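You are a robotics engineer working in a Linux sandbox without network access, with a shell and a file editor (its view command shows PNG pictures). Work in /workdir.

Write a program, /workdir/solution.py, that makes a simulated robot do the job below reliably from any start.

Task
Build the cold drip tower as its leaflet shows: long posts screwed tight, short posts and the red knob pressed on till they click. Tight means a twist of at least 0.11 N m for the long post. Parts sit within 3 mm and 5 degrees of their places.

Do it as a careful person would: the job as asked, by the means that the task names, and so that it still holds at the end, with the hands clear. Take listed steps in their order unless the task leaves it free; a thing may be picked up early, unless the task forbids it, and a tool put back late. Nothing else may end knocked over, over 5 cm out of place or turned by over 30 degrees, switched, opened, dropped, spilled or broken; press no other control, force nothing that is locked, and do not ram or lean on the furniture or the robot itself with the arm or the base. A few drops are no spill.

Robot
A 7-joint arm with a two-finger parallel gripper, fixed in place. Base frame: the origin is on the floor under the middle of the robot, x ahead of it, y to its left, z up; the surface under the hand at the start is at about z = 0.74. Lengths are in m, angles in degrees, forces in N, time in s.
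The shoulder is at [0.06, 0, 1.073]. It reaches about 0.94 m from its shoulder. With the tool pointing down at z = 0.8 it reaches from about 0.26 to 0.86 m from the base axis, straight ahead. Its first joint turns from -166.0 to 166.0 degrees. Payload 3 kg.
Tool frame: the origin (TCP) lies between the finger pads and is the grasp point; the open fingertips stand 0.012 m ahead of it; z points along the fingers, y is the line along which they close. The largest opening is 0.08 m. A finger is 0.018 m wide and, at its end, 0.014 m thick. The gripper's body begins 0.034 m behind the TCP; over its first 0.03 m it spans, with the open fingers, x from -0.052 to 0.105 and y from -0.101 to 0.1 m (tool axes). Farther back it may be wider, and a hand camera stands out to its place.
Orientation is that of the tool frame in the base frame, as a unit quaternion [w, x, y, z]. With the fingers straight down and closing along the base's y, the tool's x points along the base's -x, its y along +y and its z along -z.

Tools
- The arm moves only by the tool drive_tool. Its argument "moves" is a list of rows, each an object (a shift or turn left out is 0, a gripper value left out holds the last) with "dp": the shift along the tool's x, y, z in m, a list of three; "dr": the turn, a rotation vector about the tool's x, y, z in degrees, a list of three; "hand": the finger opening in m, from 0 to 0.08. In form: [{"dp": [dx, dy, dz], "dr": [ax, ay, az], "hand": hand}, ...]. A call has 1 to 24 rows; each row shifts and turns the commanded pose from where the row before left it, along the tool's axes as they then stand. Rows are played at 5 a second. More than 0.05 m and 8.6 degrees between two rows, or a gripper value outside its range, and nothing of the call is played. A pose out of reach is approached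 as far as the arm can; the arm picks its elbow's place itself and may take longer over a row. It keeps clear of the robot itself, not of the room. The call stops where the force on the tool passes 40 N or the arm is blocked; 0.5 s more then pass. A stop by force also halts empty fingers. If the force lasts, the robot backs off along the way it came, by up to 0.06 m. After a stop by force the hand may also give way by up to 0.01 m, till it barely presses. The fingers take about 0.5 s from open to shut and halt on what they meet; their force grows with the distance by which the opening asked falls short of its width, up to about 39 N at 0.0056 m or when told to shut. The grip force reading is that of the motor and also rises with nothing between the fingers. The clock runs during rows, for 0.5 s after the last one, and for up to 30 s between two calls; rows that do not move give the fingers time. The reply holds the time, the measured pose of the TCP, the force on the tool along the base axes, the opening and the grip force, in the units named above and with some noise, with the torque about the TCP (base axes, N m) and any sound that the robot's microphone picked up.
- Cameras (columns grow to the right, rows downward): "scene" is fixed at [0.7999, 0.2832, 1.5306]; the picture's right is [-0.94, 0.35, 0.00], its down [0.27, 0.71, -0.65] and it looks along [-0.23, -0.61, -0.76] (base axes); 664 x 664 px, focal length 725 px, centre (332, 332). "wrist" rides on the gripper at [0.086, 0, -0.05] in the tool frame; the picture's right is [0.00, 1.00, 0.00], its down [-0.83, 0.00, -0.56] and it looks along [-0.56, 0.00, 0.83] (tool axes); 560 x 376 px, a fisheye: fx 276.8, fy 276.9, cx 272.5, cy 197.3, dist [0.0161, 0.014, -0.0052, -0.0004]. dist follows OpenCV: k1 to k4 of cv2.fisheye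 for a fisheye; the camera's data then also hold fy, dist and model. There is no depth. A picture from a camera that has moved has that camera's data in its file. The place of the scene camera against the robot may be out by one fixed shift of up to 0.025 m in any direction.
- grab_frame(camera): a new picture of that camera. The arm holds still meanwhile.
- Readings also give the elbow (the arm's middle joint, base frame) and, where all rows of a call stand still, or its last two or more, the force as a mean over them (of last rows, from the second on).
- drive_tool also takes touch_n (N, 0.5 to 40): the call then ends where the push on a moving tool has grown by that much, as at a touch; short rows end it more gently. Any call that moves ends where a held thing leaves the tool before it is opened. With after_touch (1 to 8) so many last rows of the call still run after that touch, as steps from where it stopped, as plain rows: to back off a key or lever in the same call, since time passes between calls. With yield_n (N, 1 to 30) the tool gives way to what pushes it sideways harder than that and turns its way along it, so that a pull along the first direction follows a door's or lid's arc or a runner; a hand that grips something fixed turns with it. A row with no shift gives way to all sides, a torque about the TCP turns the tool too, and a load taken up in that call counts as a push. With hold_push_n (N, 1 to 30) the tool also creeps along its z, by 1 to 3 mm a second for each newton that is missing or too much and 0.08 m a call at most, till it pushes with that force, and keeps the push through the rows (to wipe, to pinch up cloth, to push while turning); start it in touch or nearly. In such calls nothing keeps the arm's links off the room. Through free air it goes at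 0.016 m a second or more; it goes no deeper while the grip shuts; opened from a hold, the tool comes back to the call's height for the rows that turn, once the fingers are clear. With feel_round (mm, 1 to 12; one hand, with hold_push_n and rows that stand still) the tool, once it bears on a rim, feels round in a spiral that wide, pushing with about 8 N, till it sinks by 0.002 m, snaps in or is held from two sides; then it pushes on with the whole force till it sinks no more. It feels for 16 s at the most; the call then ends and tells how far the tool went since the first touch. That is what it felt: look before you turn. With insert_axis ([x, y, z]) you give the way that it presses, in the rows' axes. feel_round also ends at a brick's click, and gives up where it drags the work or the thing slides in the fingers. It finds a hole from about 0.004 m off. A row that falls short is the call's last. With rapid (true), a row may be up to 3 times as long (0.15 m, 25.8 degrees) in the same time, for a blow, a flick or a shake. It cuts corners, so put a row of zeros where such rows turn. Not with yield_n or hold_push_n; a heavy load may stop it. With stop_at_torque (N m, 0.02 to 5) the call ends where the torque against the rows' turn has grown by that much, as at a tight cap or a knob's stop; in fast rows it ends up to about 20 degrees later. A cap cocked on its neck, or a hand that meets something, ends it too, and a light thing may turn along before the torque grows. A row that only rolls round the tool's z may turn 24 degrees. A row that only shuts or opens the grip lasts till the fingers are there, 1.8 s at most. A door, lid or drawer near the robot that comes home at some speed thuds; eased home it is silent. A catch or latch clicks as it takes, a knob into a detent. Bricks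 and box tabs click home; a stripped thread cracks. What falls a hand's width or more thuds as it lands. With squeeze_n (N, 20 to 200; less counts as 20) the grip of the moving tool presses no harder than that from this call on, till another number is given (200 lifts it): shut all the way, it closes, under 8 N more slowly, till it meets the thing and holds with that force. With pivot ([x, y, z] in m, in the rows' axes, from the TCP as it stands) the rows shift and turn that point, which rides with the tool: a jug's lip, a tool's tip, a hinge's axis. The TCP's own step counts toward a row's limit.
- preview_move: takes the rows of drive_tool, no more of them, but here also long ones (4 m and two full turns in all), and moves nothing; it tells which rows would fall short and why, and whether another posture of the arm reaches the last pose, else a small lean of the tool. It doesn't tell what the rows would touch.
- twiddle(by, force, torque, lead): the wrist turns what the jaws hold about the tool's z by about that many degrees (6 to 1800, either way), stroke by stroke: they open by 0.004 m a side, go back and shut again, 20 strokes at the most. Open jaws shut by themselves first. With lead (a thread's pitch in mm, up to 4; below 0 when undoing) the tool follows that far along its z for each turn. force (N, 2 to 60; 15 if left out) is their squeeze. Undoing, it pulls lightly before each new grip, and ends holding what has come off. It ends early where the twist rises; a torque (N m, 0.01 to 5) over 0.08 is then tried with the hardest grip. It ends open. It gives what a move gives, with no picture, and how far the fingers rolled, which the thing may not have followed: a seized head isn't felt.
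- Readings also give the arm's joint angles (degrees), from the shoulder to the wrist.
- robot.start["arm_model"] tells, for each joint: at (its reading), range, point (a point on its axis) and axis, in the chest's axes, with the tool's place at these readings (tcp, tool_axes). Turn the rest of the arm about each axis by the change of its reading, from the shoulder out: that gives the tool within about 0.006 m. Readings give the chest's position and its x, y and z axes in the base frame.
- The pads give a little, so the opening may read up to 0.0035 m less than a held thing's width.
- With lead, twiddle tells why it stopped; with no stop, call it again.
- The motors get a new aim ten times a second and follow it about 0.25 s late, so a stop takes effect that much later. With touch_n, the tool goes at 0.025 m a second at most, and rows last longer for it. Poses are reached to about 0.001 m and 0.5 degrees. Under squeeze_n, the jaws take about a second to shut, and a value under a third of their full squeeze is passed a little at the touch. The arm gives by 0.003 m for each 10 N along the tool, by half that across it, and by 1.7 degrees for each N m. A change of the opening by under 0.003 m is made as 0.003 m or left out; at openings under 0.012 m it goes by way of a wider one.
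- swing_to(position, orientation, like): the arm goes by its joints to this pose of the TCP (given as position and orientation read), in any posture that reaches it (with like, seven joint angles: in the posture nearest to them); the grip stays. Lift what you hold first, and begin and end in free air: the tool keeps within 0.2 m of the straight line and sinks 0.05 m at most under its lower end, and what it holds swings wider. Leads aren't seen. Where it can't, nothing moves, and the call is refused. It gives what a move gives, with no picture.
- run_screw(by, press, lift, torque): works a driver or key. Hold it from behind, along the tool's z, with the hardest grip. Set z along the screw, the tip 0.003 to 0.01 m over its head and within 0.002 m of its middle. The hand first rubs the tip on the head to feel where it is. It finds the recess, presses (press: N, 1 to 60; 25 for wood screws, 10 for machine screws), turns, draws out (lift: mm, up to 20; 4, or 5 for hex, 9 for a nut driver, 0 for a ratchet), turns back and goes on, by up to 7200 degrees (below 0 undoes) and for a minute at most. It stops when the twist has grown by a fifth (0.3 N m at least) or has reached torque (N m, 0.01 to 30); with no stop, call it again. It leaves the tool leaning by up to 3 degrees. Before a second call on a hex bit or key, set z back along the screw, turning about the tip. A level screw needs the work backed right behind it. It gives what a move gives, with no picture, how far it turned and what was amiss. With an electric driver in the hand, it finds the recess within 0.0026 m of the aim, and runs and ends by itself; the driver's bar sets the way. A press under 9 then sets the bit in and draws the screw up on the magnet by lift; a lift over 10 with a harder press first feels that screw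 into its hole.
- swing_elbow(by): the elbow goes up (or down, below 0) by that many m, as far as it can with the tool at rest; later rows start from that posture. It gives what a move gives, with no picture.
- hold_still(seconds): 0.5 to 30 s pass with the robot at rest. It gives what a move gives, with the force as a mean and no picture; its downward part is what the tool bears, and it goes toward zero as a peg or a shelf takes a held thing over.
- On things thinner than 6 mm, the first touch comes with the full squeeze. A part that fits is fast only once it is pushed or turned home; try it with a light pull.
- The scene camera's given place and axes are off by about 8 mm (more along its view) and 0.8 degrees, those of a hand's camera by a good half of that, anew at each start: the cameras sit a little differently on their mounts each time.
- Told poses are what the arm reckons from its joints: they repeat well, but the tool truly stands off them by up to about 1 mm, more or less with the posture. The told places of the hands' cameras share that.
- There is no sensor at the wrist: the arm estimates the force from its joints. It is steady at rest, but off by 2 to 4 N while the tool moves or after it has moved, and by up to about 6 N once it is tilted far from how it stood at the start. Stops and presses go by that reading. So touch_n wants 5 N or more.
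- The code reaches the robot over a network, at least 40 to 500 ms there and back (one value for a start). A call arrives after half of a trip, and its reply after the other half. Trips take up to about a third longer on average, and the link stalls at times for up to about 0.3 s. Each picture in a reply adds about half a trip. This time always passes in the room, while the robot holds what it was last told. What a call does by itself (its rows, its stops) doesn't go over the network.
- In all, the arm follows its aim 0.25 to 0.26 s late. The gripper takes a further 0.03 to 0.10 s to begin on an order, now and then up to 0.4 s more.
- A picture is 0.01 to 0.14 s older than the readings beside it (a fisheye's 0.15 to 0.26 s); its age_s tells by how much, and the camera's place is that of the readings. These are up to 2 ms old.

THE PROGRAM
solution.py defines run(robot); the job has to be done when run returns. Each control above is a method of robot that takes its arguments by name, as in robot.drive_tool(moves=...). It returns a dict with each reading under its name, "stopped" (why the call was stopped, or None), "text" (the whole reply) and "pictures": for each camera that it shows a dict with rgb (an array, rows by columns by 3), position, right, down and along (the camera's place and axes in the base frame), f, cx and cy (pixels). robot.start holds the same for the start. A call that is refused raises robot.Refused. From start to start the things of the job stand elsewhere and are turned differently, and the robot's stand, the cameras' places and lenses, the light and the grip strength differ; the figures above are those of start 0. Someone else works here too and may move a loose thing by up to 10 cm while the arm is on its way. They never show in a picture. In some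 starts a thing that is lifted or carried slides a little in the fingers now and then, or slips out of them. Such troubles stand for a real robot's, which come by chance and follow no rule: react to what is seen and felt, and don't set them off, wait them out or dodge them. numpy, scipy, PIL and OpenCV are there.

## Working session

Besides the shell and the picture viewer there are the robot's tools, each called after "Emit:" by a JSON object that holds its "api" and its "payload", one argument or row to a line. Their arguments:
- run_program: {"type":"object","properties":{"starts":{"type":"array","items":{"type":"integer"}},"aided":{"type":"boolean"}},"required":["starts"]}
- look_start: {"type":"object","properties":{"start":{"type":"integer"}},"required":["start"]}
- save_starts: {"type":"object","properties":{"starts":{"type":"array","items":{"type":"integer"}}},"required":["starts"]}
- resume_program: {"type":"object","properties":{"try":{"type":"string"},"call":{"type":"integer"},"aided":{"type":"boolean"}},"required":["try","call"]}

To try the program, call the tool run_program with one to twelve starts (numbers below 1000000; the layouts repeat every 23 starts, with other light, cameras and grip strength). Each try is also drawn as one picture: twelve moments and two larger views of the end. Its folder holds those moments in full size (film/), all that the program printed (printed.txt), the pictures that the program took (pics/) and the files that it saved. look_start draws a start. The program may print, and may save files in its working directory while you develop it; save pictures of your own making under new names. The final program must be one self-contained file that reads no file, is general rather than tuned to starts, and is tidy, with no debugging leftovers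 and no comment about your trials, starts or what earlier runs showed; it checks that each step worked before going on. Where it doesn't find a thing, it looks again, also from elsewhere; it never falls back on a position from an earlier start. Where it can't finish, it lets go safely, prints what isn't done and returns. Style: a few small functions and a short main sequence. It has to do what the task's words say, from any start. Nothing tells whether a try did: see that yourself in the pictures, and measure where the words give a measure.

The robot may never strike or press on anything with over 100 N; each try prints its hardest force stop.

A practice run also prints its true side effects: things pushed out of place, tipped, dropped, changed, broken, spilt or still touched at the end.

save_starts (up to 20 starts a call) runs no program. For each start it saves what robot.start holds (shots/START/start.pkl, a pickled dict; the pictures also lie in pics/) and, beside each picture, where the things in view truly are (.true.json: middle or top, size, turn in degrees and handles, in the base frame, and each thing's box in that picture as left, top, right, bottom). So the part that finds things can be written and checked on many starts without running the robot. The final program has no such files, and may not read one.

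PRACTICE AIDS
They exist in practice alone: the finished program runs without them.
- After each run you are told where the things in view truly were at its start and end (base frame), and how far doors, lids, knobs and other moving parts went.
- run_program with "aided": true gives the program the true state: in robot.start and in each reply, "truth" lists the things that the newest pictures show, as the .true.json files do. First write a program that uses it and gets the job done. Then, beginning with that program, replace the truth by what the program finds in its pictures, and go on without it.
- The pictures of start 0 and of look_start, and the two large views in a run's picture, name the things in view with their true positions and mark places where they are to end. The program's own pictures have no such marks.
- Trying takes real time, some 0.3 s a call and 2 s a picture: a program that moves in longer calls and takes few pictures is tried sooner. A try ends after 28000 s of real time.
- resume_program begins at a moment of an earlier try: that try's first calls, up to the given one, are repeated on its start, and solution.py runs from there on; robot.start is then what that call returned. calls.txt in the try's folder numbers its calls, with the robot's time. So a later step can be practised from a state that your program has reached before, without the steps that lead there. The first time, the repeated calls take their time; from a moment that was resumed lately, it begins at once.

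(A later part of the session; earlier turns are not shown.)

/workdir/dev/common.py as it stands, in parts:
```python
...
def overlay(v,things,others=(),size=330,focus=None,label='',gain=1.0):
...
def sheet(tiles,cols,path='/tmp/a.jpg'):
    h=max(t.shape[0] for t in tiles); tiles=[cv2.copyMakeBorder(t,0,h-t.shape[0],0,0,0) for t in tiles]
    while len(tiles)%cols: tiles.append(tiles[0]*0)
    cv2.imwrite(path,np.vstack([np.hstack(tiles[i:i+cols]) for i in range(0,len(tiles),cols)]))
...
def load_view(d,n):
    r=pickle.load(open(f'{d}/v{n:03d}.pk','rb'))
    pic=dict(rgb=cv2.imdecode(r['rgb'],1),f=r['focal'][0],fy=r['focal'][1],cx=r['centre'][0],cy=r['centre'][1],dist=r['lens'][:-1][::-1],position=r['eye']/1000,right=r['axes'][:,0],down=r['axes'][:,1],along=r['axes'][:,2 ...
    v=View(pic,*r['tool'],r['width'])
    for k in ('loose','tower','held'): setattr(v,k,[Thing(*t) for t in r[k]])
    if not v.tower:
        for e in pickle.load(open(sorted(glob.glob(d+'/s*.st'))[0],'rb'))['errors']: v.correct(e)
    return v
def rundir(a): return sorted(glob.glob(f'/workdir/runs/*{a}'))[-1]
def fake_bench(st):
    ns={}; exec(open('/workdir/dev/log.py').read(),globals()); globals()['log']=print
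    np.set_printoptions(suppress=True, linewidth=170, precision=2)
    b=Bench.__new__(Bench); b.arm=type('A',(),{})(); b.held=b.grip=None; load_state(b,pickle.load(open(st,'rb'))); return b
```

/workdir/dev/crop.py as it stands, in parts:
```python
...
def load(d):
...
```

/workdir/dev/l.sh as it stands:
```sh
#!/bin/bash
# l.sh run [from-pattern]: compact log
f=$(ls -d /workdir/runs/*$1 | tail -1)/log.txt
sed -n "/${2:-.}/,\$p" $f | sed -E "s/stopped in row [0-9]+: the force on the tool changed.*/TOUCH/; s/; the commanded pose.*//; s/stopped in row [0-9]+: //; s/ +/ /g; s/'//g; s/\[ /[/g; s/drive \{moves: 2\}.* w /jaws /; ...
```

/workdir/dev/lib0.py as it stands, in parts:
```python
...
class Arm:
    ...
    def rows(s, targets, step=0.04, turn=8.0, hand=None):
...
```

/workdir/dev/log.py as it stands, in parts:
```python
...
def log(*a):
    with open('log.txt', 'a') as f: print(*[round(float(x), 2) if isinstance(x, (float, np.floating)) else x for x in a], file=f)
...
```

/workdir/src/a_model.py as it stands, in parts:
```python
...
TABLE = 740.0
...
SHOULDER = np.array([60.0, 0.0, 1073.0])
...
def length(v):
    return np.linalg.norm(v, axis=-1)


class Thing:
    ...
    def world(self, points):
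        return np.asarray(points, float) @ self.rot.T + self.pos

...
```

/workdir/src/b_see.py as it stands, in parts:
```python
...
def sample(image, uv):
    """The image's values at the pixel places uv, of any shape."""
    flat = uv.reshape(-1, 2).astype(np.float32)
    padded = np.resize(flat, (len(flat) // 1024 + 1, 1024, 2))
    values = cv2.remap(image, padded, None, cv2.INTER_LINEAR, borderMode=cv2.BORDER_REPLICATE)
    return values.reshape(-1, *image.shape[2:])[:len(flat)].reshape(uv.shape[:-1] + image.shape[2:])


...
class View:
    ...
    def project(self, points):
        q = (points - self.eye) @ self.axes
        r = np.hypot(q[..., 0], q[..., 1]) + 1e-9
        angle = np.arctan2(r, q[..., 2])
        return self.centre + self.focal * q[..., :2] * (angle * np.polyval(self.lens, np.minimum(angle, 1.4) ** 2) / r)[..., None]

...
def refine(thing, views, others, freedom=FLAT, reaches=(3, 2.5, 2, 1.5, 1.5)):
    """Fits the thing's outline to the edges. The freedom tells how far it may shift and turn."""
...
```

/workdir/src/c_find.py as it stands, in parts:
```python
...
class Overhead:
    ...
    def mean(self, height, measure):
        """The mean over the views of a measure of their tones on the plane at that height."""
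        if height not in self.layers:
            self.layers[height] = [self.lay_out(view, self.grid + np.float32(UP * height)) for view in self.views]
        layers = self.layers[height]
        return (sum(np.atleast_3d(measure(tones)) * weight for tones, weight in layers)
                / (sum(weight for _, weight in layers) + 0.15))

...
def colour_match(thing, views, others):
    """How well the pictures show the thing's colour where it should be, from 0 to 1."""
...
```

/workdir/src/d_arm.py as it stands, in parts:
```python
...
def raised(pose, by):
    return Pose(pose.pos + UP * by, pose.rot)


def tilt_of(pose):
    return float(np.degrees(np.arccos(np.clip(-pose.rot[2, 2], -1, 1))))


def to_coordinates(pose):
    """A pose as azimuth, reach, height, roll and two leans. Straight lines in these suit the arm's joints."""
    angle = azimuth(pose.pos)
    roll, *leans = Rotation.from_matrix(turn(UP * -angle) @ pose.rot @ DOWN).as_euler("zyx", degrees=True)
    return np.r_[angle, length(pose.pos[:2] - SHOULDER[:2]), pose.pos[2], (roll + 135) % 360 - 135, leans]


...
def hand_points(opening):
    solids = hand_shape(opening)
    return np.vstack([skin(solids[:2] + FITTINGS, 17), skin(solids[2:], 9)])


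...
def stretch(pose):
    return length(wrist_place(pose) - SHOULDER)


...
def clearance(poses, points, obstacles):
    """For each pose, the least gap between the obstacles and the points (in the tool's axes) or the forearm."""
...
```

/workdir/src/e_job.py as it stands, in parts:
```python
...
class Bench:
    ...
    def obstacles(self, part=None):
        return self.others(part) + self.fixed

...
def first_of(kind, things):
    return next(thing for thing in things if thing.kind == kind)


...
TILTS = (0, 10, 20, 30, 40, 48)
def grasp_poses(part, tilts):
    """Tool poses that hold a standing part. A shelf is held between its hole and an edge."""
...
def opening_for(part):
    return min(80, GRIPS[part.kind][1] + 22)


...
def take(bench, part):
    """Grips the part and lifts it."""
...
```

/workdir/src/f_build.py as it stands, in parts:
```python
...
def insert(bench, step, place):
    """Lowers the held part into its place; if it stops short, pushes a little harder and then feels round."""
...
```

View /tmp/a.jpg

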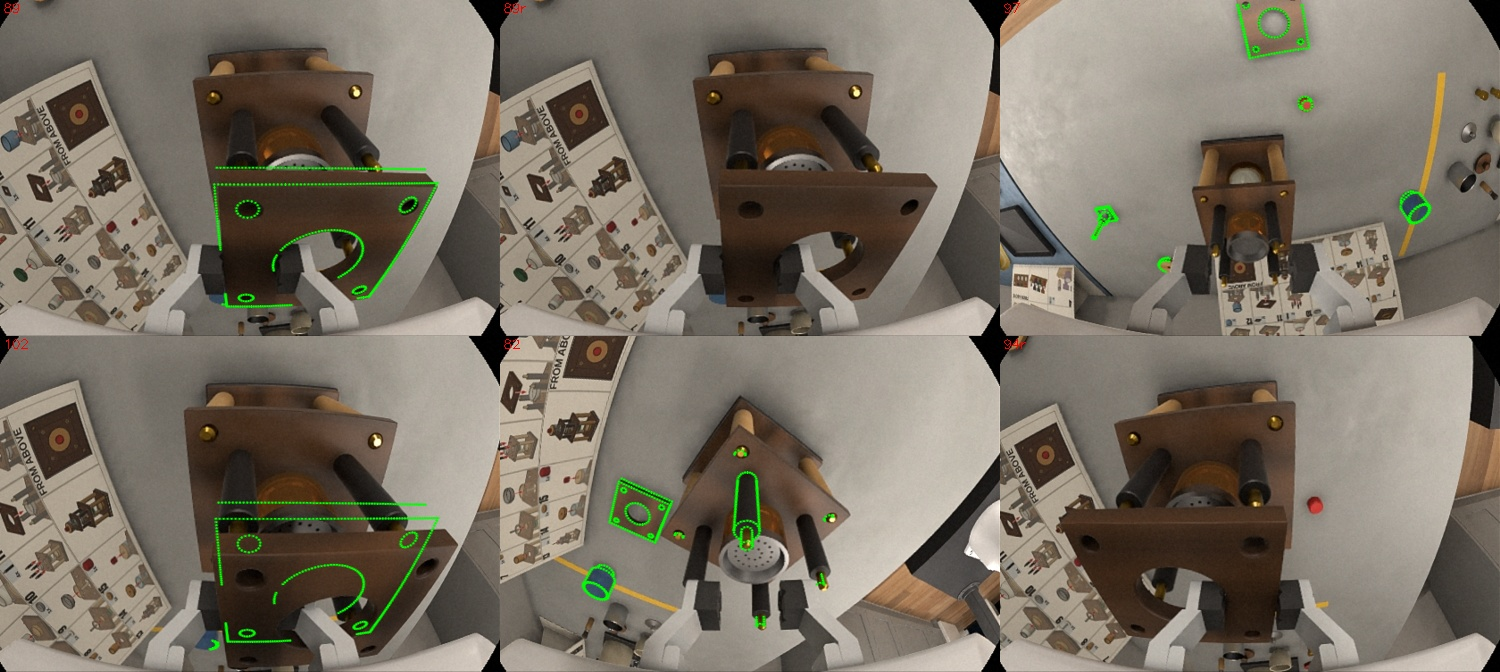

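```bash
cd /workdir && python - <<'EOF'
import pickle,glob,numpy as np
for f in sorted(glob.glob('runs/017_start1/s*.st'))[-6:]:
    d=pickle.load(open(f,'rb')); print(f[-7:],np.linalg.det(d['tower'][0][2])-1)
EOF
echo "-- 3"; dev/l.sh 017_start3 "STATE.*short post" | head -c 3800; echo; echo "-- 20";  dev/l.sh 017_start20 "STATE.*filter" | head -c 1200; echo; grep -B6 "coaster did not" runs/017_start{20,5}/log.txt | cut -c 20-200
```

```text
s257.st -2.671239837503947e-05
s277.st -0.00024038589909436414
s298.st -0.0021613939845582797
s319.st -0.019285212821167463
s342.st -0.1607632125990941
s437.st -0.4089101009907806
-- 3
== STATE call 270 short post real 777| take short post [-2.2 465.5 798. 45. 0. 0 ] 18.11| #272 jaws 37.0 | view 70| seen 0.76 [-0.2 0.4 0 ]| #275 {touch_n: 7} [524.7 -17.1 798.4] F [1.3, 0.0, 0.1] w 37.0 | view 71| at [-0.2 0.6 0.4] 0.69 [0. 0.1 0 ]| #277 jaws 15.4 | bring [20. 678.5 935. 37.3 0.2 0.1] 11.65| view 72| grip 0.71 0.72 [-0.5 0.3 -0.5]| tower 0.69 [0.1 0.4] 0.02| #282 {touch_n: 6} [697.8 232.1 935.4] F [-0.3, -0.5, 0.8] w 15.4 TOUCH| down [-0.2 -0.1 0.9]| #283 {touch_n: 28} [698. 232.7 934.5] F [-2.2, -0.4, 3.9] w 15.4 SNAP TOUCH| #284 jaws 27.3 | view 73| tower 0.7 [0 0.4] 0.05| placed 0.62 [-0.1 -0.1 -0.1] 1.22
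== STATE call 287 short post real 815| take short post [2.2 393.6 798. 45. 0. 0 ] 24.11| #289 jaws 37.5 | view 74| seen 0.77 [-0.5 0. 0 ]| #292 {touch_n: 7} [452. 15.5 798.6] F [-0.3, -1.3, 1.7] w 37.5 | view 75| at [-0.7 0.1 0.6] 0.73 [-0.3 0.1 0 ]| #294 jaws 15.4 | bring [20.7 613.5 936. -49.3 0.2 -0.1] 12.56| view 76| grip 0.43 0.49 [0.4 0.6 0. ]| tower 0.6 [0.6 -0.1] -0.04| #299 {touch_n: 6} [634.6 215.9 952.3] F [-0.3, 0.7, 1.8] w 14.3 TOUCH| down [-0.3 0.1 16.3]| #300 {touch_n: 8} [634.6 216.2 952.3] F [-0.5, -0.4, 3.3] w 14.3 TOUCH| down [-0.3 0.4 16.3]| FELT| #301 {hold_push_n: 8, feel_round: 3} [635.7 215.5 948.6] F [0.4, 0.2, 9.2] w 14.3 | down [1.3 -0.4 12.6]| TROUBLE the short post does not go into its place| spot room 67.97| bring [0.1 400. 799. 46.8 -0.1 -0.2] 29.24| view 77| SLID [0.6 1.6 0 ]| grip 0.56 0.73 [2.1 -0.6 10. ]| #306 {touch_n: 6.0} [460.4 1.6 810.3] F [0.6, -0.6, 0.7] w 14.3 TOUCH| down [0.2 0.7 1.2]| #307 jaws 27.3 | view 78| set 0.77 [0.8 1.1 0 ]| view 79| view 80| view 81| TOWER AGAIN 0.5 [-0.3 -0.4 0 ]| take short post [0.3 400.8 798. 45. 0. 0 ] 25.86| #319 jaws 37.3 | view 82| seen 0.79 [-0.2 0.1 0. ]| #322 {touch_n: 7} [460.6 1.8 797.9] F [-0.7, 0.5, 0.5] w 37.3 | view 83| at [0 -0.2 -0.1] 0.7 [0 -0.1 0 ]| #324 jaws 15.4 | bring [20.6 613.4 934.6 -50.8 0. 0.1] 12.83| view 84| grip 0.5 0.51 [0.2 0.8 -0.3]| tower 0.56 [0.2 0.5] 0.37| #329 {touch_n: 6} [634.2 214.9 936.4] F [0.5, -0.4, 1.9] w 15.4 TOUCH| down [0.1 0.1 2. ]| #330 {touch_n: 28} [634.9 215.4 934.8] F [-1.1, -0.3, 3.3] w 15.4 SNAP TOUCH| #331 jaws 27.3 | view 85| tower 0.54 [1. -0.2] -0.12| placed 0.49 [-0.2 -0.4 0.1] 10.22
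== STATE call 334 short post real 953| take short post [13. 385.5 798. 15. 0. 0 ] 21.58| #336 jaws 37.5 | view 86| seen 0.78 [-0.5 0.2 0 ]| #339 {touch_n: 7} [435.8 86. 798.2] F [-0.9, -0.1, 1.0] w 37.5 | view 87| at [0.7 -0.8 0.2] 0.67 [-0.3 0.4 0 ]| #341 jaws 15.4 | bring [14.3 612. 934.4 42.8 -0.2 -0.6] 11.45| view 88| grip 0.6 0.62 [0.5 -2.2 -0.2]| tower 0.6 [-0.4 0.3] -0.06| #346 {touch_n: 6} [650.8 152.3 936.9] F [0.4, -0.1, 1.6] w 15.4 TOUCH| down [0 0.1 2.4]| #347 {touch_n: 28} [651.2 151.6 935.6] F [-2.7, -0.4, 5.0] w 15.4 SNAP TOUCH| #348 jaws 27.3 | view 89| tower 0.46 [-0.1 0.4] 0.07| placed 0.5 [0.4 0.9 0. ] 29.99
== STATE call 351 short post real 984| take short post [10.8 430.9 798. 45. 0. 0 ] 50.31| #353 jaws 37.5 | view 90| seen 0.79 [-0.5 0.2 0 ]| #356 {touch_n: 7} [482.9 81.1 797.8] F [-0.2, -0.2, 1.1] w 37.5 | view 91| at [0.1 0.3 -0.2] 0.66 [-0.5 -0.2 0 ]| #358 jaws 15.9 | bring [14.4 676.5 925.6 130.6 0.1 0 ] 11.4| view 92| grip 0.56 0.54 [1.1 0.7 -0.1]| tower 0.44 [-0.7 0.9] -0.51| #363 drive {moves: 10} [714.3 168.1 935. ] F [-4.2, 1.3, 27.0] w 15.9 SNAP | #364 jaws 15.9 the force on the tool passed its limit at 44 N (the readings are from after the stop)| TROUBLE the arm did not get through (the force on the tool passed its limit at 44 N (the readings are from after the stop)| spot room 69.32| bring [10.2 431.5 797.8 45.3 0. 0.1] 58.07| view 93| SLID [-0.6 -7.9 0 ]| grip 0.24 0.51 [-6.2 -0.3 -9.5]| #370 {touch_n: 6.0} [488.7 76.4 807.1] F [-0.2, 0.1, 4.0] w 15.7 TOUCH| do
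-- 20
== STATE call 225 filter real 642| take filter [36.8 818.6 785. 149.6 -8.6 -5. ] 25.53| #228 jaws 29.4 | view 59| seen 0.05 [-0.9 -0.9 0. ]| NOTICED filter 0.22 [122.5 -11.2 0 ]| #230 jaws 79.8 | view 60| view 61| view 62| AGAIN filter [(0.7, array([714.9, 490.3, 740. ]), 0)]| take filter [36.8 818.1 785. 149.6 -8.6 -5. ] 25.42| #241 jaws 30.0 | view 63| seen 0.04 [-0.5 -0.2 0. ]| NOTICED filter 0.24 [123. -11.3 0 ]| #243 jaws 80.1 | view 64| view 65| view 66| AGAIN filter [(0.68, array([714.9, 490.1, 740. ]), 0)]| take filter [36.8 818. 785. 149.6 -8.6 -5. ] 25.47| #252 jaws 29.7 | view 67| seen 0.06 [-0.4 -0.2 0. ]| NOTICED filter 0.23 [123.1 -11.2 0 ]| #254 jaws 79.8 | view 68| view 69| view 70| AGAIN filter [(0.72, array([714.7, 490.1, 740. ]), 0)]| take filter [36.8 817.8 785. 149.6 -8.6 -5. ] 25.35| #263 jaws 29.7 | view 71| seen 0.05 [-0.2 -0.3 0. ]| NOTICED filter 0.19 [119.6 -10.6 0 ]| #265 jaws 79.8 | view 72| view 73| view 74| AGAIN filter [(0.68, array([714.8, 490.1, 740. ]), 0)]| TROUBLE the filter does not stay where it was seen| #273 jaws 79.8 | take filter [36.8 817.9 785. 149.6 -8.6 -5. ] 25.39| #276 jaws 29.7 | view 75| seen 0.09 [-0.3 0.1 0. ]| NOTICED filter 0.2
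g.txt-    #46 t115 drive {'moves': 2} [450.1 242.3 815.7] F [-0.7, -0.3, 0.4] w 76.2  
g.txt-    view 16
g.txt-  seen 0.61 [ 1.  -0.5 -0. ]
g.txt-    #49 t118 drive {'moves': 7, 'touch_n': 7} [451.9 241.7 756. ] F [-1.0, -0.5, 0.8] w 76.2  
g.txt-    view 17
g.txt-  at [ 0.4 -0.1  0.5] 0.0 [ 2.5 -3.4  0. ]
g.txt:  TROUBLE the coaster did not come between the fingers

.txt-    #59 t157 drive {'moves': 2} [663.2 614.8 816.5] F [0.4, -0.4, -0.8] w 76.8  
.txt-    view 20
.txt-  seen 0.63 [-0.7 -0.4 -0. ]
.txt-    #62 t161 drive {'moves': 8, 'touch_n': 7} [662.5 613.7 756.8] F [1.5, -1.0, 0.0] w 76.8  
.txt-    view 21
.txt-  at [-0.2 -0.1 -0.1] 0.0 [-2.9  0.4 -1.7]
.txt:  TROUBLE the coaster did not come between the fingers
```

```bash
cd /workdir && grep -A6 "coaster did not" runs/017_start{20,5}/log.txt | grep -E "NOTICED|AGAIN|seen" | cut -c 1-160; cat > /tmp/q.py <<'EOF'
import sys; sys.path.insert(0,'/workdir/dev')
from common import *
tiles=[]
for r,n,k in (('017_start20',59,'filter'),('017_start20',17,'coaster'),('017_start5',21,'coaster')):
    v=load_view(rundir(r),n); T=v.loose+v.tower; p=first_of(k,T); O=[t for t in T if t is not p]
    f=refine(p,[v],O); print(k,f.score,f.count,colour_match(f.thing,[v],O))
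    t=sample(v.tone,v.project(p.world([[12,0,4],[-12,0,4],[0,12,4],[0,-12,4]]))); print(np.c_[t[:,0]-t[:,1],t[:,2]-t[:,1],t[:,1]].mean(0))
    tiles.append(overlay(v,[p],T,480,label=r))
sheet(tiles,3)
EOF
python /tmp/q.py; echo -- 18; dev/l.sh 017_start18 "STATE call 1[4-9]" | tail -c 2200; grep -c . runs/017_start18/log.txt; grep -E "CLEAR|ROOM|TROUBLE|STATE" runs/017_start18/log.txt | cut -c1-60 | tr '\n' '|'
```

```text
runs/017_start20/log.txt-  seen 0.0 [ 3.3 -8.3 -0. ]
runs/017_start20/log.txt-  NOTICED coaster 0.77 [-14.2  52.4   0. ]
runs/017_start5/log.txt-  seen 0.0 [ 8.3 -6.4 -0. ]
runs/017_start5/log.txt-  NOTICED coaster 0.5 [-19.6 -69.4   0. ]
filter 0.6782016522449811 151 0.05141733928367768
[ 0.01 -0.02 -0.07]
coaster 0.059332059890432 214 0.00028042222491022565
[ 0.    0.   -0.13]
coaster 0.041074985353385336 208 0.0026745922624707794
[ 0.05 -0.2  -0.14]
-- 18
== STATE call 173 long post real 518| TROUBLE the hand cannot get at the long post| #174 jaws 42.9 | TROUBLE the hand cannot get at the long post| #176 jaws 51.0 | TROUBLE the hand cannot get at the long post| #178 jaws 59.1 | TROUBLE the hand cannot get at the long post| #180 jaws 67.0 | #181 drive {moves: 5} [632.3 -128.2 1181.7] F [0.3, -1.7, -0.7] w 67.0 the arm was blocked| TROUBLE the arm did not get through (the arm was blocked| #182 jaws 75.1 | #183 drive {moves: 5} [631.2 -129.1 1182.3] F [1.0, -1.5, -0.5] w 75.1 the arm was blocked (forearm on something outside)| TROUBLE the arm did not get through (the arm was blocked (forearm on something outside)| #184 jaws 79.9 | #185 drive {moves: 5} [630.6 -130.6 1183.3] F [0.8, -0.8, 0.0] w 79.9 the arm was blocked| TROUBLE the arm did not get through (the arm was blocked
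== STATE call 185 end real 527| 
203
== STATE call 27 coaster real 153|CLEAR long post|  TROUBLE the hand cannot get at the long post|CLEAR long post|  TROUBLE the hand cannot get at the long post|== STATE call 49 carafe real 177|== STATE call 65 collar real 200|== STATE call 81 long post real 220|CLEAR long post|  TROUBLE the hand cannot get at the long post|CLEAR long post|  TROUBLE the hand cannot get at the long post|== STATE call 103 long post real 313|== STATE call 138 long post real 419|== STATE call 173 long post real 518|  TROUBLE the hand cannot get at the long post|  TROUBLE the hand cannot get at the long post|  TROUBLE the hand cannot get at the long post|  TROUBLE the hand cannot get at the long post|  TROUBLE the arm did not get through (stopped in row 5: the|  TROUBLE the arm did not get through (stopped in row 2: the|  TROUBLE the arm did not get through (stopped in row 2: the|== STATE call 185 end real 527|
```

View /tmp/a.jpg

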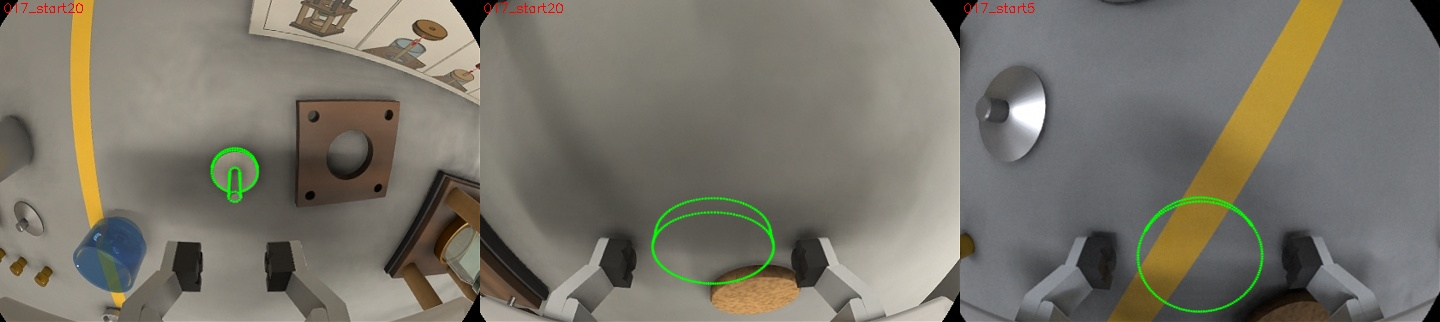

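```bash
cd /workdir && cat > dev/why.py <<'EOF'
"""why.py state kind: why no grasp"""
from common import *
b=fake_bench(sys.argv[1])
for p in [t for t in b.loose if t.kind==sys.argv[2]]:
    print(p.pos,length(p.pos[:2]-SHOULDER[:2]), 'leaflet local', (p.pos-b.fixed[2].pos)@b.fixed[2].rot, b.fixed[0].solids[0].hy)
    pts=hand_points(opening_for(p)); rows=[]
    for g in grasp_poses(p,TILTS):
        w=stretch(g)
        if w<722:
            gaps={getattr(o,'kind','clutter')+str(i):min(clearance([raised(g,by) for by in (0,30,70,130)],pts,[o])) for i,o in enumerate(b.obstacles(p))}
            rows.append((-min(gaps.values()),str(to_coordinates(g)[3:].round()),round(tilt_of(g)),round(w),round((pts@g.rot[2]).min()+g.pos[2]-TABLE),{k:round(v) for k,v in gaps.items() if v<10}))
    for r in sorted(rows,key=lambda r:r[0])[:9]: print(*r[1:])
EOF
python dev/why.py runs/017_start18/s173.st "long post"; echo; dev/l.sh 017_start7 "STATE.*small shelf" | head -c 1800;  python - <<'EOF'
import cv2
a=cv2.imread('/workdir/shots/18/pics/000_scene.png'); import glob
fs=sorted(glob.glob('/workdir/runs/017_start18/film/*')); print(fs[-4:])
b=cv2.imread(fs[-1]); b=cv2.resize(b,(int(b.shape[1]*664/b.shape[0]),664)); cv2.imwrite('/tmp/a.jpg',cv2.hconcat([a,b]))
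EOF
```

```text
[ 890.04 -325.95  740.  ] 891.7443646023864 leaflet local [ -85.96 -294.14 -265.  ] 218.0
[202. -46.  16.] 48 697 82 {'leaflet21': 8}
[199. -38.  12.] 40 704 82 {'leaflet21': 4}
[197. -29.   8.] 30 720 82 {'leaflet21': -1}
[180. -30.  -0.] 30 717 82 {'leaflet21': -2}
[158. -46. -16.] 48 697 82 {'leaflet21': -2, 'leaflet22': -1}
[143. -34. -23.] 40 713 82 {'leaflet21': -2, 'leaflet22': -1}
[163. -29.  -8.] 30 720 82 {'leaflet21': -2, 'leaflet22': -2}
[180. -48.   0.] 48 696 82 {'leaflet21': -2}
[161. -38. -12.] 40 704 82 {'leaflet21': -2, 'leaflet22': 1}

== STATE call 316 small shelf real 847| take small shelf [31.6 765.7 754.5 33.5 0. 0 ] 36.44| #318 jaws 46.9 | view 80| seen 0.81 [-0.5 -0.4 0 ]| #321 {touch_n: 7} [712.6 400.1 753.7] F [1.9, -0.3, 1.4] w 46.9 | view 81| at [0.6 -0.2 -0.8] 0.62 [0. 0 -0.]| #323 jaws 23.8 | bring [16.6 571.1 952.8 86.8 -0.1 0.1] 17.22| view 82| grip 0.61 0.61 [-1.1 -1.5 -0.1]| tower 0.32 [0.2 0. ] 0.25| #328 {touch_n: 6} [605.1 163.3 966.4] F [1.1, -0.2, 1.3] w 23.8 TOUCH| down [-1.5 1.1 19.8]| #329 {touch_n: 8} [605.3 163.3 955. ] F [0.6, 0.9, 1.0] w 23.8 TOUCH| down [-1.3 0.9 8.3]| FELT| #330 {hold_push_n: 8, feel_round: 3} [603. 162.4 955.4] F [3.9, 1.3, 1.0] w 23.8 it sank and bears again, or is held from two sides| down [-3.5 0 8.9]| TROUBLE the small shelf does not go into its place| spot room 65.41| bring [39.5 704.4 753.9 49.5 0.1 0.2] 70.44| view 83| grip 0.71 0.74 [0.4 0.4 3. ]| #336 {touch_n: 6.0} [603.8 448.3 756.9] F [0.8, 0.7, 0.8] w 23.4 TOUCH| down [0.2 0.3 0.5]| #337 jaws 36.3 | view 84| set 0.84 [0.4 0.3 0 ]| view 85| view 86| view 87| TOWER AGAIN 0.5 [-1.2 0 -8.4]| take small shelf [39.5 705.8 754.5 50.5 0. 0 ] 18.79| #350 jaws 46.2 | view 88| seen 0.83 [0.2 0.3 0 ]| #353 {touch_n: 7} [604.5 448.9 754.4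] F [0.7, 0.4, 0.9] w 46.2 | view 89| at [-0.3 -0.2 -0.1] 0.67 [-0.2 0.2 0 ]| #355 jaws 23.8 | bring [18. 599.8 915.4 -4.8 0 0.2] 1.24| view 90| grip 0.15 0.2 [-1. 1.7 -0.3]| tower 0.62 [-2.6 -6.1] -4.53| #361 drive {moves: 16} [632.6 184. 949.4] F [0.6, -1.5, 1.8] w 24.8 the force on the tool passed its limit at 45 N (the readings are from after the stop)| TROUBLE the arm did not get through (the force on the tool passed its limit at 45 N (the readings are from after the stop)| spot room 59.85| bring [60.4 592.7 753.7 29. -0.5 -0.8] 20.31| view 91| grip 0.14 0.23 [0.3 -['/workdir/runs/017_start18/film/08_273s.png', '/workdir/runs/017_start18/film/09_326s.png', '/workdir/runs/017_start18/film/10_442s.png', '/workdir/runs/017_start18/film/11_568s.png']
```

View /tmp/a.jpg

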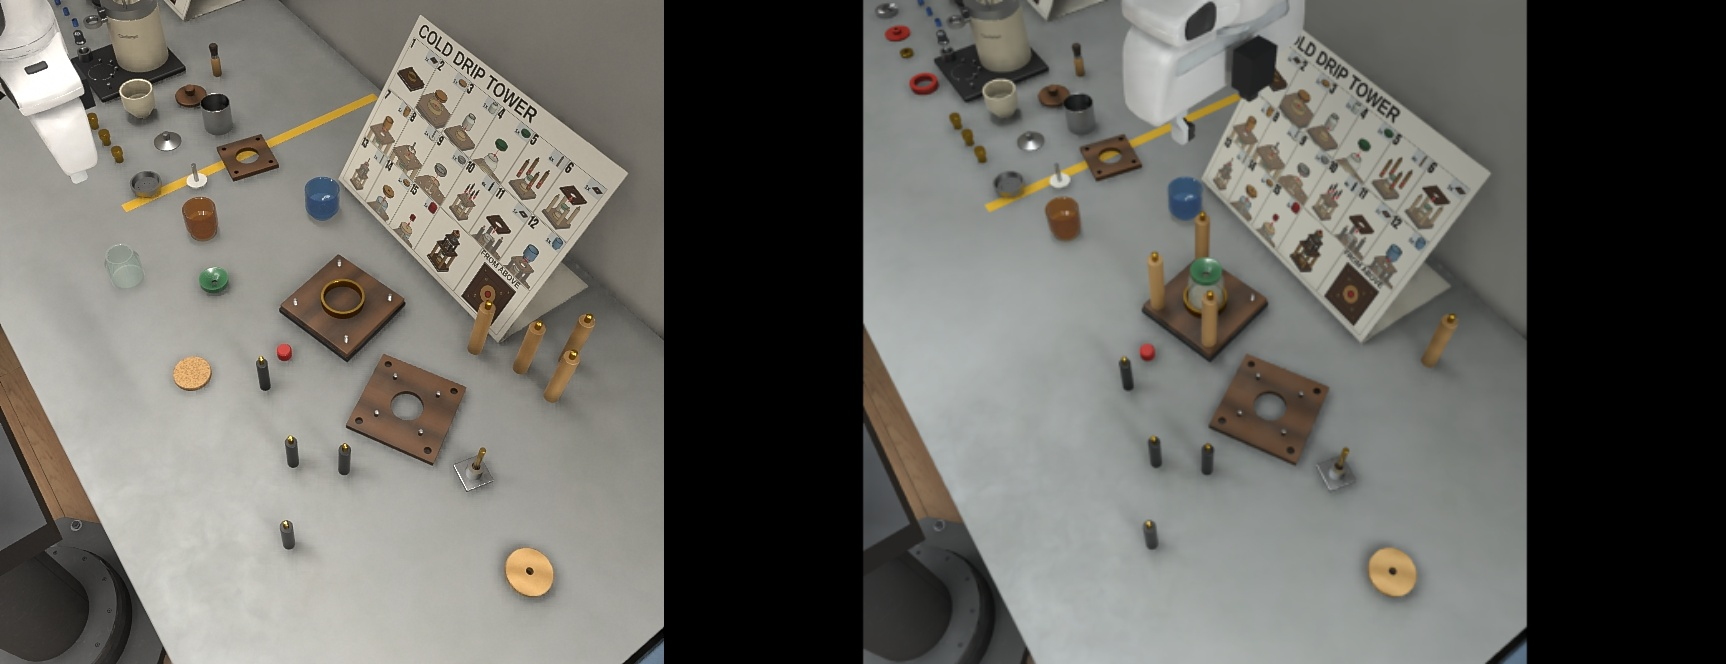

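```bash
cd /workdir && cat > dev/slips.py <<'EOF'
import sys,glob,re
for f in sorted(glob.glob('/workdir/runs/%s*/log.txt'%sys.argv[1])):
    L=open(f).read().splitlines(); take=''
    for i,l in enumerate(L):
        if l.startswith('take'): take=l
        if ('left the tool' in l and 'TROUBLE' not in l) or 'has slipped' in l or 'SLID' in l:
            nxt=L[i+1] if 'SLID' in l else next((x for x in L[i+1:i+25] if 'AGAIN' in x),'')
            print(re.sub(r' +',' ',' '.join([f.split('/')[3][4:],take[5:].split(']')[0]+']','|',l.split(' stopped')[0].replace("drive {'moves': ",'{')[:95],'|',nxt[:90]])))
EOF
python dev/slips.py 017; python - <<'EOF'
import glob,re,collections,numpy as np
S=collections.defaultdict(lambda:collections.defaultdict(list))
for f in glob.glob('/workdir/runs/017*/log.txt'):
    for l in open(f):
        if 'STATE' in l and 'small shelf' in l: break
        if l.startswith('take'): k=l[5:].split(' [')[0]
        w=l.split()
        if w[0] in('seen','set','placed','grip','tower','carrier'): S[k][w[0]].append(float(w[1]))
        if w[0]=='at': S[k]['at'].append(float(l.split(']')[1].split()[0]))
for k in S: print(k,'; '.join(f"{n} {sorted(v)[:2]} {np.median(v):.2f}" for n,v in S[k].items()))
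EOF
```

```text
start1 long post [-10.4 825.5 837. 164.8 -9.7 -2.6] | TROUBLE the long post has slipped from the fingers | AGAIN long post [(0.64, array([ 787. , -168.8, 740. ]), 0)]
start1 spreader [ 32.3 821. 759.5 195.9 -19.3 5.4] | #226 t724 {24} [500.4 499.3 784.4] F [-1.9, 0.2, 1.2] w 0.0 | AGAIN spreader [(0.59, array([537.3, 498.3, 740. ]), 0)]
start1 small shelf [ 44.2 483.2 754.5 46.1 0. -0. ] | #376 t982 {24} [ 571.2 240.7 1005. ] F [1.0, -0.7, -0.9] w 0.0 | AGAIN small shelf [(0.65, array([430.1, 281.5, 740. ]), 0)]
start1 small shelf [ 38.4 438.5 754.5 51.7 0. -0. ] | SLID [-1. -1.7 -0.7] | grip 0.1 0.48 [ -3.8 0.1 -13.9]
start12 short post [-11.5 441.3 798. 45. 0. -0. ] | #272 t821 {24} [662.4 119.5 904.1] F [-2.5, -0.6, 0.4] w 0.0 THUD | AGAIN short post [(0.73, array([644.1, 83.4, 740. ]), 0)]
start12 small shelf [ 33.5 790.4 754.5 -23.6 0. -0. ] | #364 t1009 {4} [718.8 436.6 799.5] F [-0.3, 0.3, -1.1] w 0.0 | AGAIN small shelf [(0.69, array([723., 408., 740.]), 0)]
start12 small shelf [ 33.8 789. 754.5 -20.6 0. -0. ] | SLID [-1.7 -0. 0.2] | grip 0.22 0.66 [-0.3 0.1 8.3]
start12 small shelf [ 33.8 789. 754.5 -20.6 0. -0. ] | #387 t1059 {24} [558.4 379.7 914.2] F [-1.3, 2.9, 1.6] w 0.0 THUD | AGAIN small shelf [(0.4, array([638.9, 373.3, 740. ]), 0)]
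start12 small shelf [ 34.7 666.5 757. 51.5 27.6 -30.2] | #406 t1096 {4} [608.4 380.7 801.3] F [0.4, 0.9, 2.4] w 0.0 | AGAIN small shelf [(0.68, array([634.2, 373.2, 740. ]), 0)]
start12 small shelf [ 44. 662.4 754.5 46.3 0. -0. ] | SLID [ 0.2 0. -0.2] | grip 0.45 0.68 [-0.3 0.9 3.8]
start20 knob [ 13.9 739.8 755.4 0. 10. 0. ] | SLID [ 0.3 -0. 0.1] | grip 0.47 0.68 [ 3.5 1. -3.1]
start3 collar [ 44.3 500.2 758. 15. 0. -0. ] | #69 t174 {20} [486.5 326.1 818.3] F [-0.2, 0.3, -0.2] w 0.0 | AGAIN collar [(0.57, array([453. , 340.1, 740. ]), 0)]
start3 long post [ 2.8 806.5 837. 195.2 -9.7 2.6] | #156 t549 {4} [864.6 39.2 881.5] F [-1.1, -0.5, -0.1] w 0.0 | AGAIN long post [(0.61, array([865.8, 38. , 740. ]), 0)]
start3 short post [ 2.2 393.6 798. 45. 0. -0. ] | SLID [ 0.6 1.6 -0. ] | grip 0.56 0.73 [ 2.1 -0.6 10. ]
start3 short post [ 10.8 430.9 798. 45. 0. -0. ] | SLID [-0.6 -7.9 -0. ] | grip 0.24 0.51 [-6.2 -0.3 -9.5]
start3 short post [ 10. 432.3 798. 45. 0. -0. ] | SLID [-0.4 -7.5 -0. ] | grip 0.25 0.47 [ -4.5 0.7 -13. ]
start3 short post [ 11. 433.8 798. 45. 0. -0. ] | SLID [-0.5 -9.4 -0. ] | grip 0.24 0.46 [ -0.2 0.7 -13.7]
start5 short post [ -7.6 514. 798. 45. 0. -0. ] | #318 t944 {4} [569.4 -67.6 842. ] F [1.7, -2.0, -1.6] w 0.0 | AGAIN short post [(0.7, array([574. , -71.9, 740. ]), 0)]
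start5 short post [ 1.5 527.9 798. 45. 0. -0. ] | #373 t1058 {4} [587.6 13.6 843.6] F [0.9, -2.0, 0.2] w 0.0 | AGAIN short post [(0.71, array([584.9, 13.6, 740. ]), 0)]
start5 blue glass [ 39.5 671. 788. 45. 0. -0. ] | #525 t1388 {8} [577.3 426.6 836.1] F [-0.5, -2.2, 0.4] w 0.0 | AGAIN blue glass [(0.12, array([645.3, 431. , 740. ]), 0)]
coaster seen [0.0, 0.0] 0.59; at [0.0, 0.0] 0.33; grip [0.59, 0.6] 0.62; tower [0.48, 0.5] 0.59; placed [0.6, 0.61] 0.62; set [0.6] 0.60
carafe seen [0.33, 0.35] 0.38; at [0.25, 0.27] 0.31; grip [0.3, 0.31] 0.33; tower [0.53, 0.54] 0.65; placed [0.43, 0.44] 0.47; set [0.4, 0.41] 0.41
collar seen [0.48, 0.54] 0.60; at [0.36, 0.45] 0.56; grip [0.67, 0.71] 0.75; tower [0.58, 0.59] 0.67; carrier [0.42, 0.43] 0.46; placed [0.61, 0.65] 0.71
long post seen [0.36, 0.45] 0.61; at [0.49, 0.52] 0.62; grip [0.58, 0.62] 0.67; tower [0.51, 0.51] 0.62; placed [0.51, 0.56] 0.67; set [0.62, 0.65] 0.69
blue glass seen [0.5, 0.56] 0.53; at [0.39, 0.41] 0.40; grip [0.46, 0.54] 0.50; set [0.53, 0.55] 0.54
spreader seen [0.55, 0.58] 0.60; at [0.51, 0.52] 0.58; grip [0.63, 0.63] 0.64; set [0.63, 0.67] 0.65; tower [0.62, 0.62] 0.65; carrier [0.44, 0.47] 0.48; placed [0.58, 0.58] 0.59
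large shelf seen [0.67, 0.72] 0.72; at [0.48, 0.57] 0.60; grip [0.51, 0.56] 0.59; tower [0.56, 0.6] 0.64; placed [0.66, 0.67] 0.68
amber glass seen [0.51, 0.52] 0.55; at [0.34, 0.35] 0.42; grip [0.4, 0.4] 0.44; tower [0.61, 0.61] 0.68; placed [0.44, 0.46] 0.51; set [0.77] 0.77
filter seen [0.04, 0.04] 0.08; at [0.3, 0.43] 0.66; grip [0.59, 0.6] 0.61; tower [0.62, 0.64] 0.66; carrier [0.51, 0.53] 0.56; placed [0.28, 0.38] 0.41
short post seen [0.2, 0.2] 0.78; at [0.13, 0.14] 0.70; grip [0.24, 0.24] 0.57; tower [0.31, 0.36] 0.60; placed [0.0, 0.36] 0.57; set [0.18, 0.19] 0.22
knob seen [0.4] 0.40; at [0.37] 0.37; grip [0.47] 0.47; set [0.44] 0.44
```

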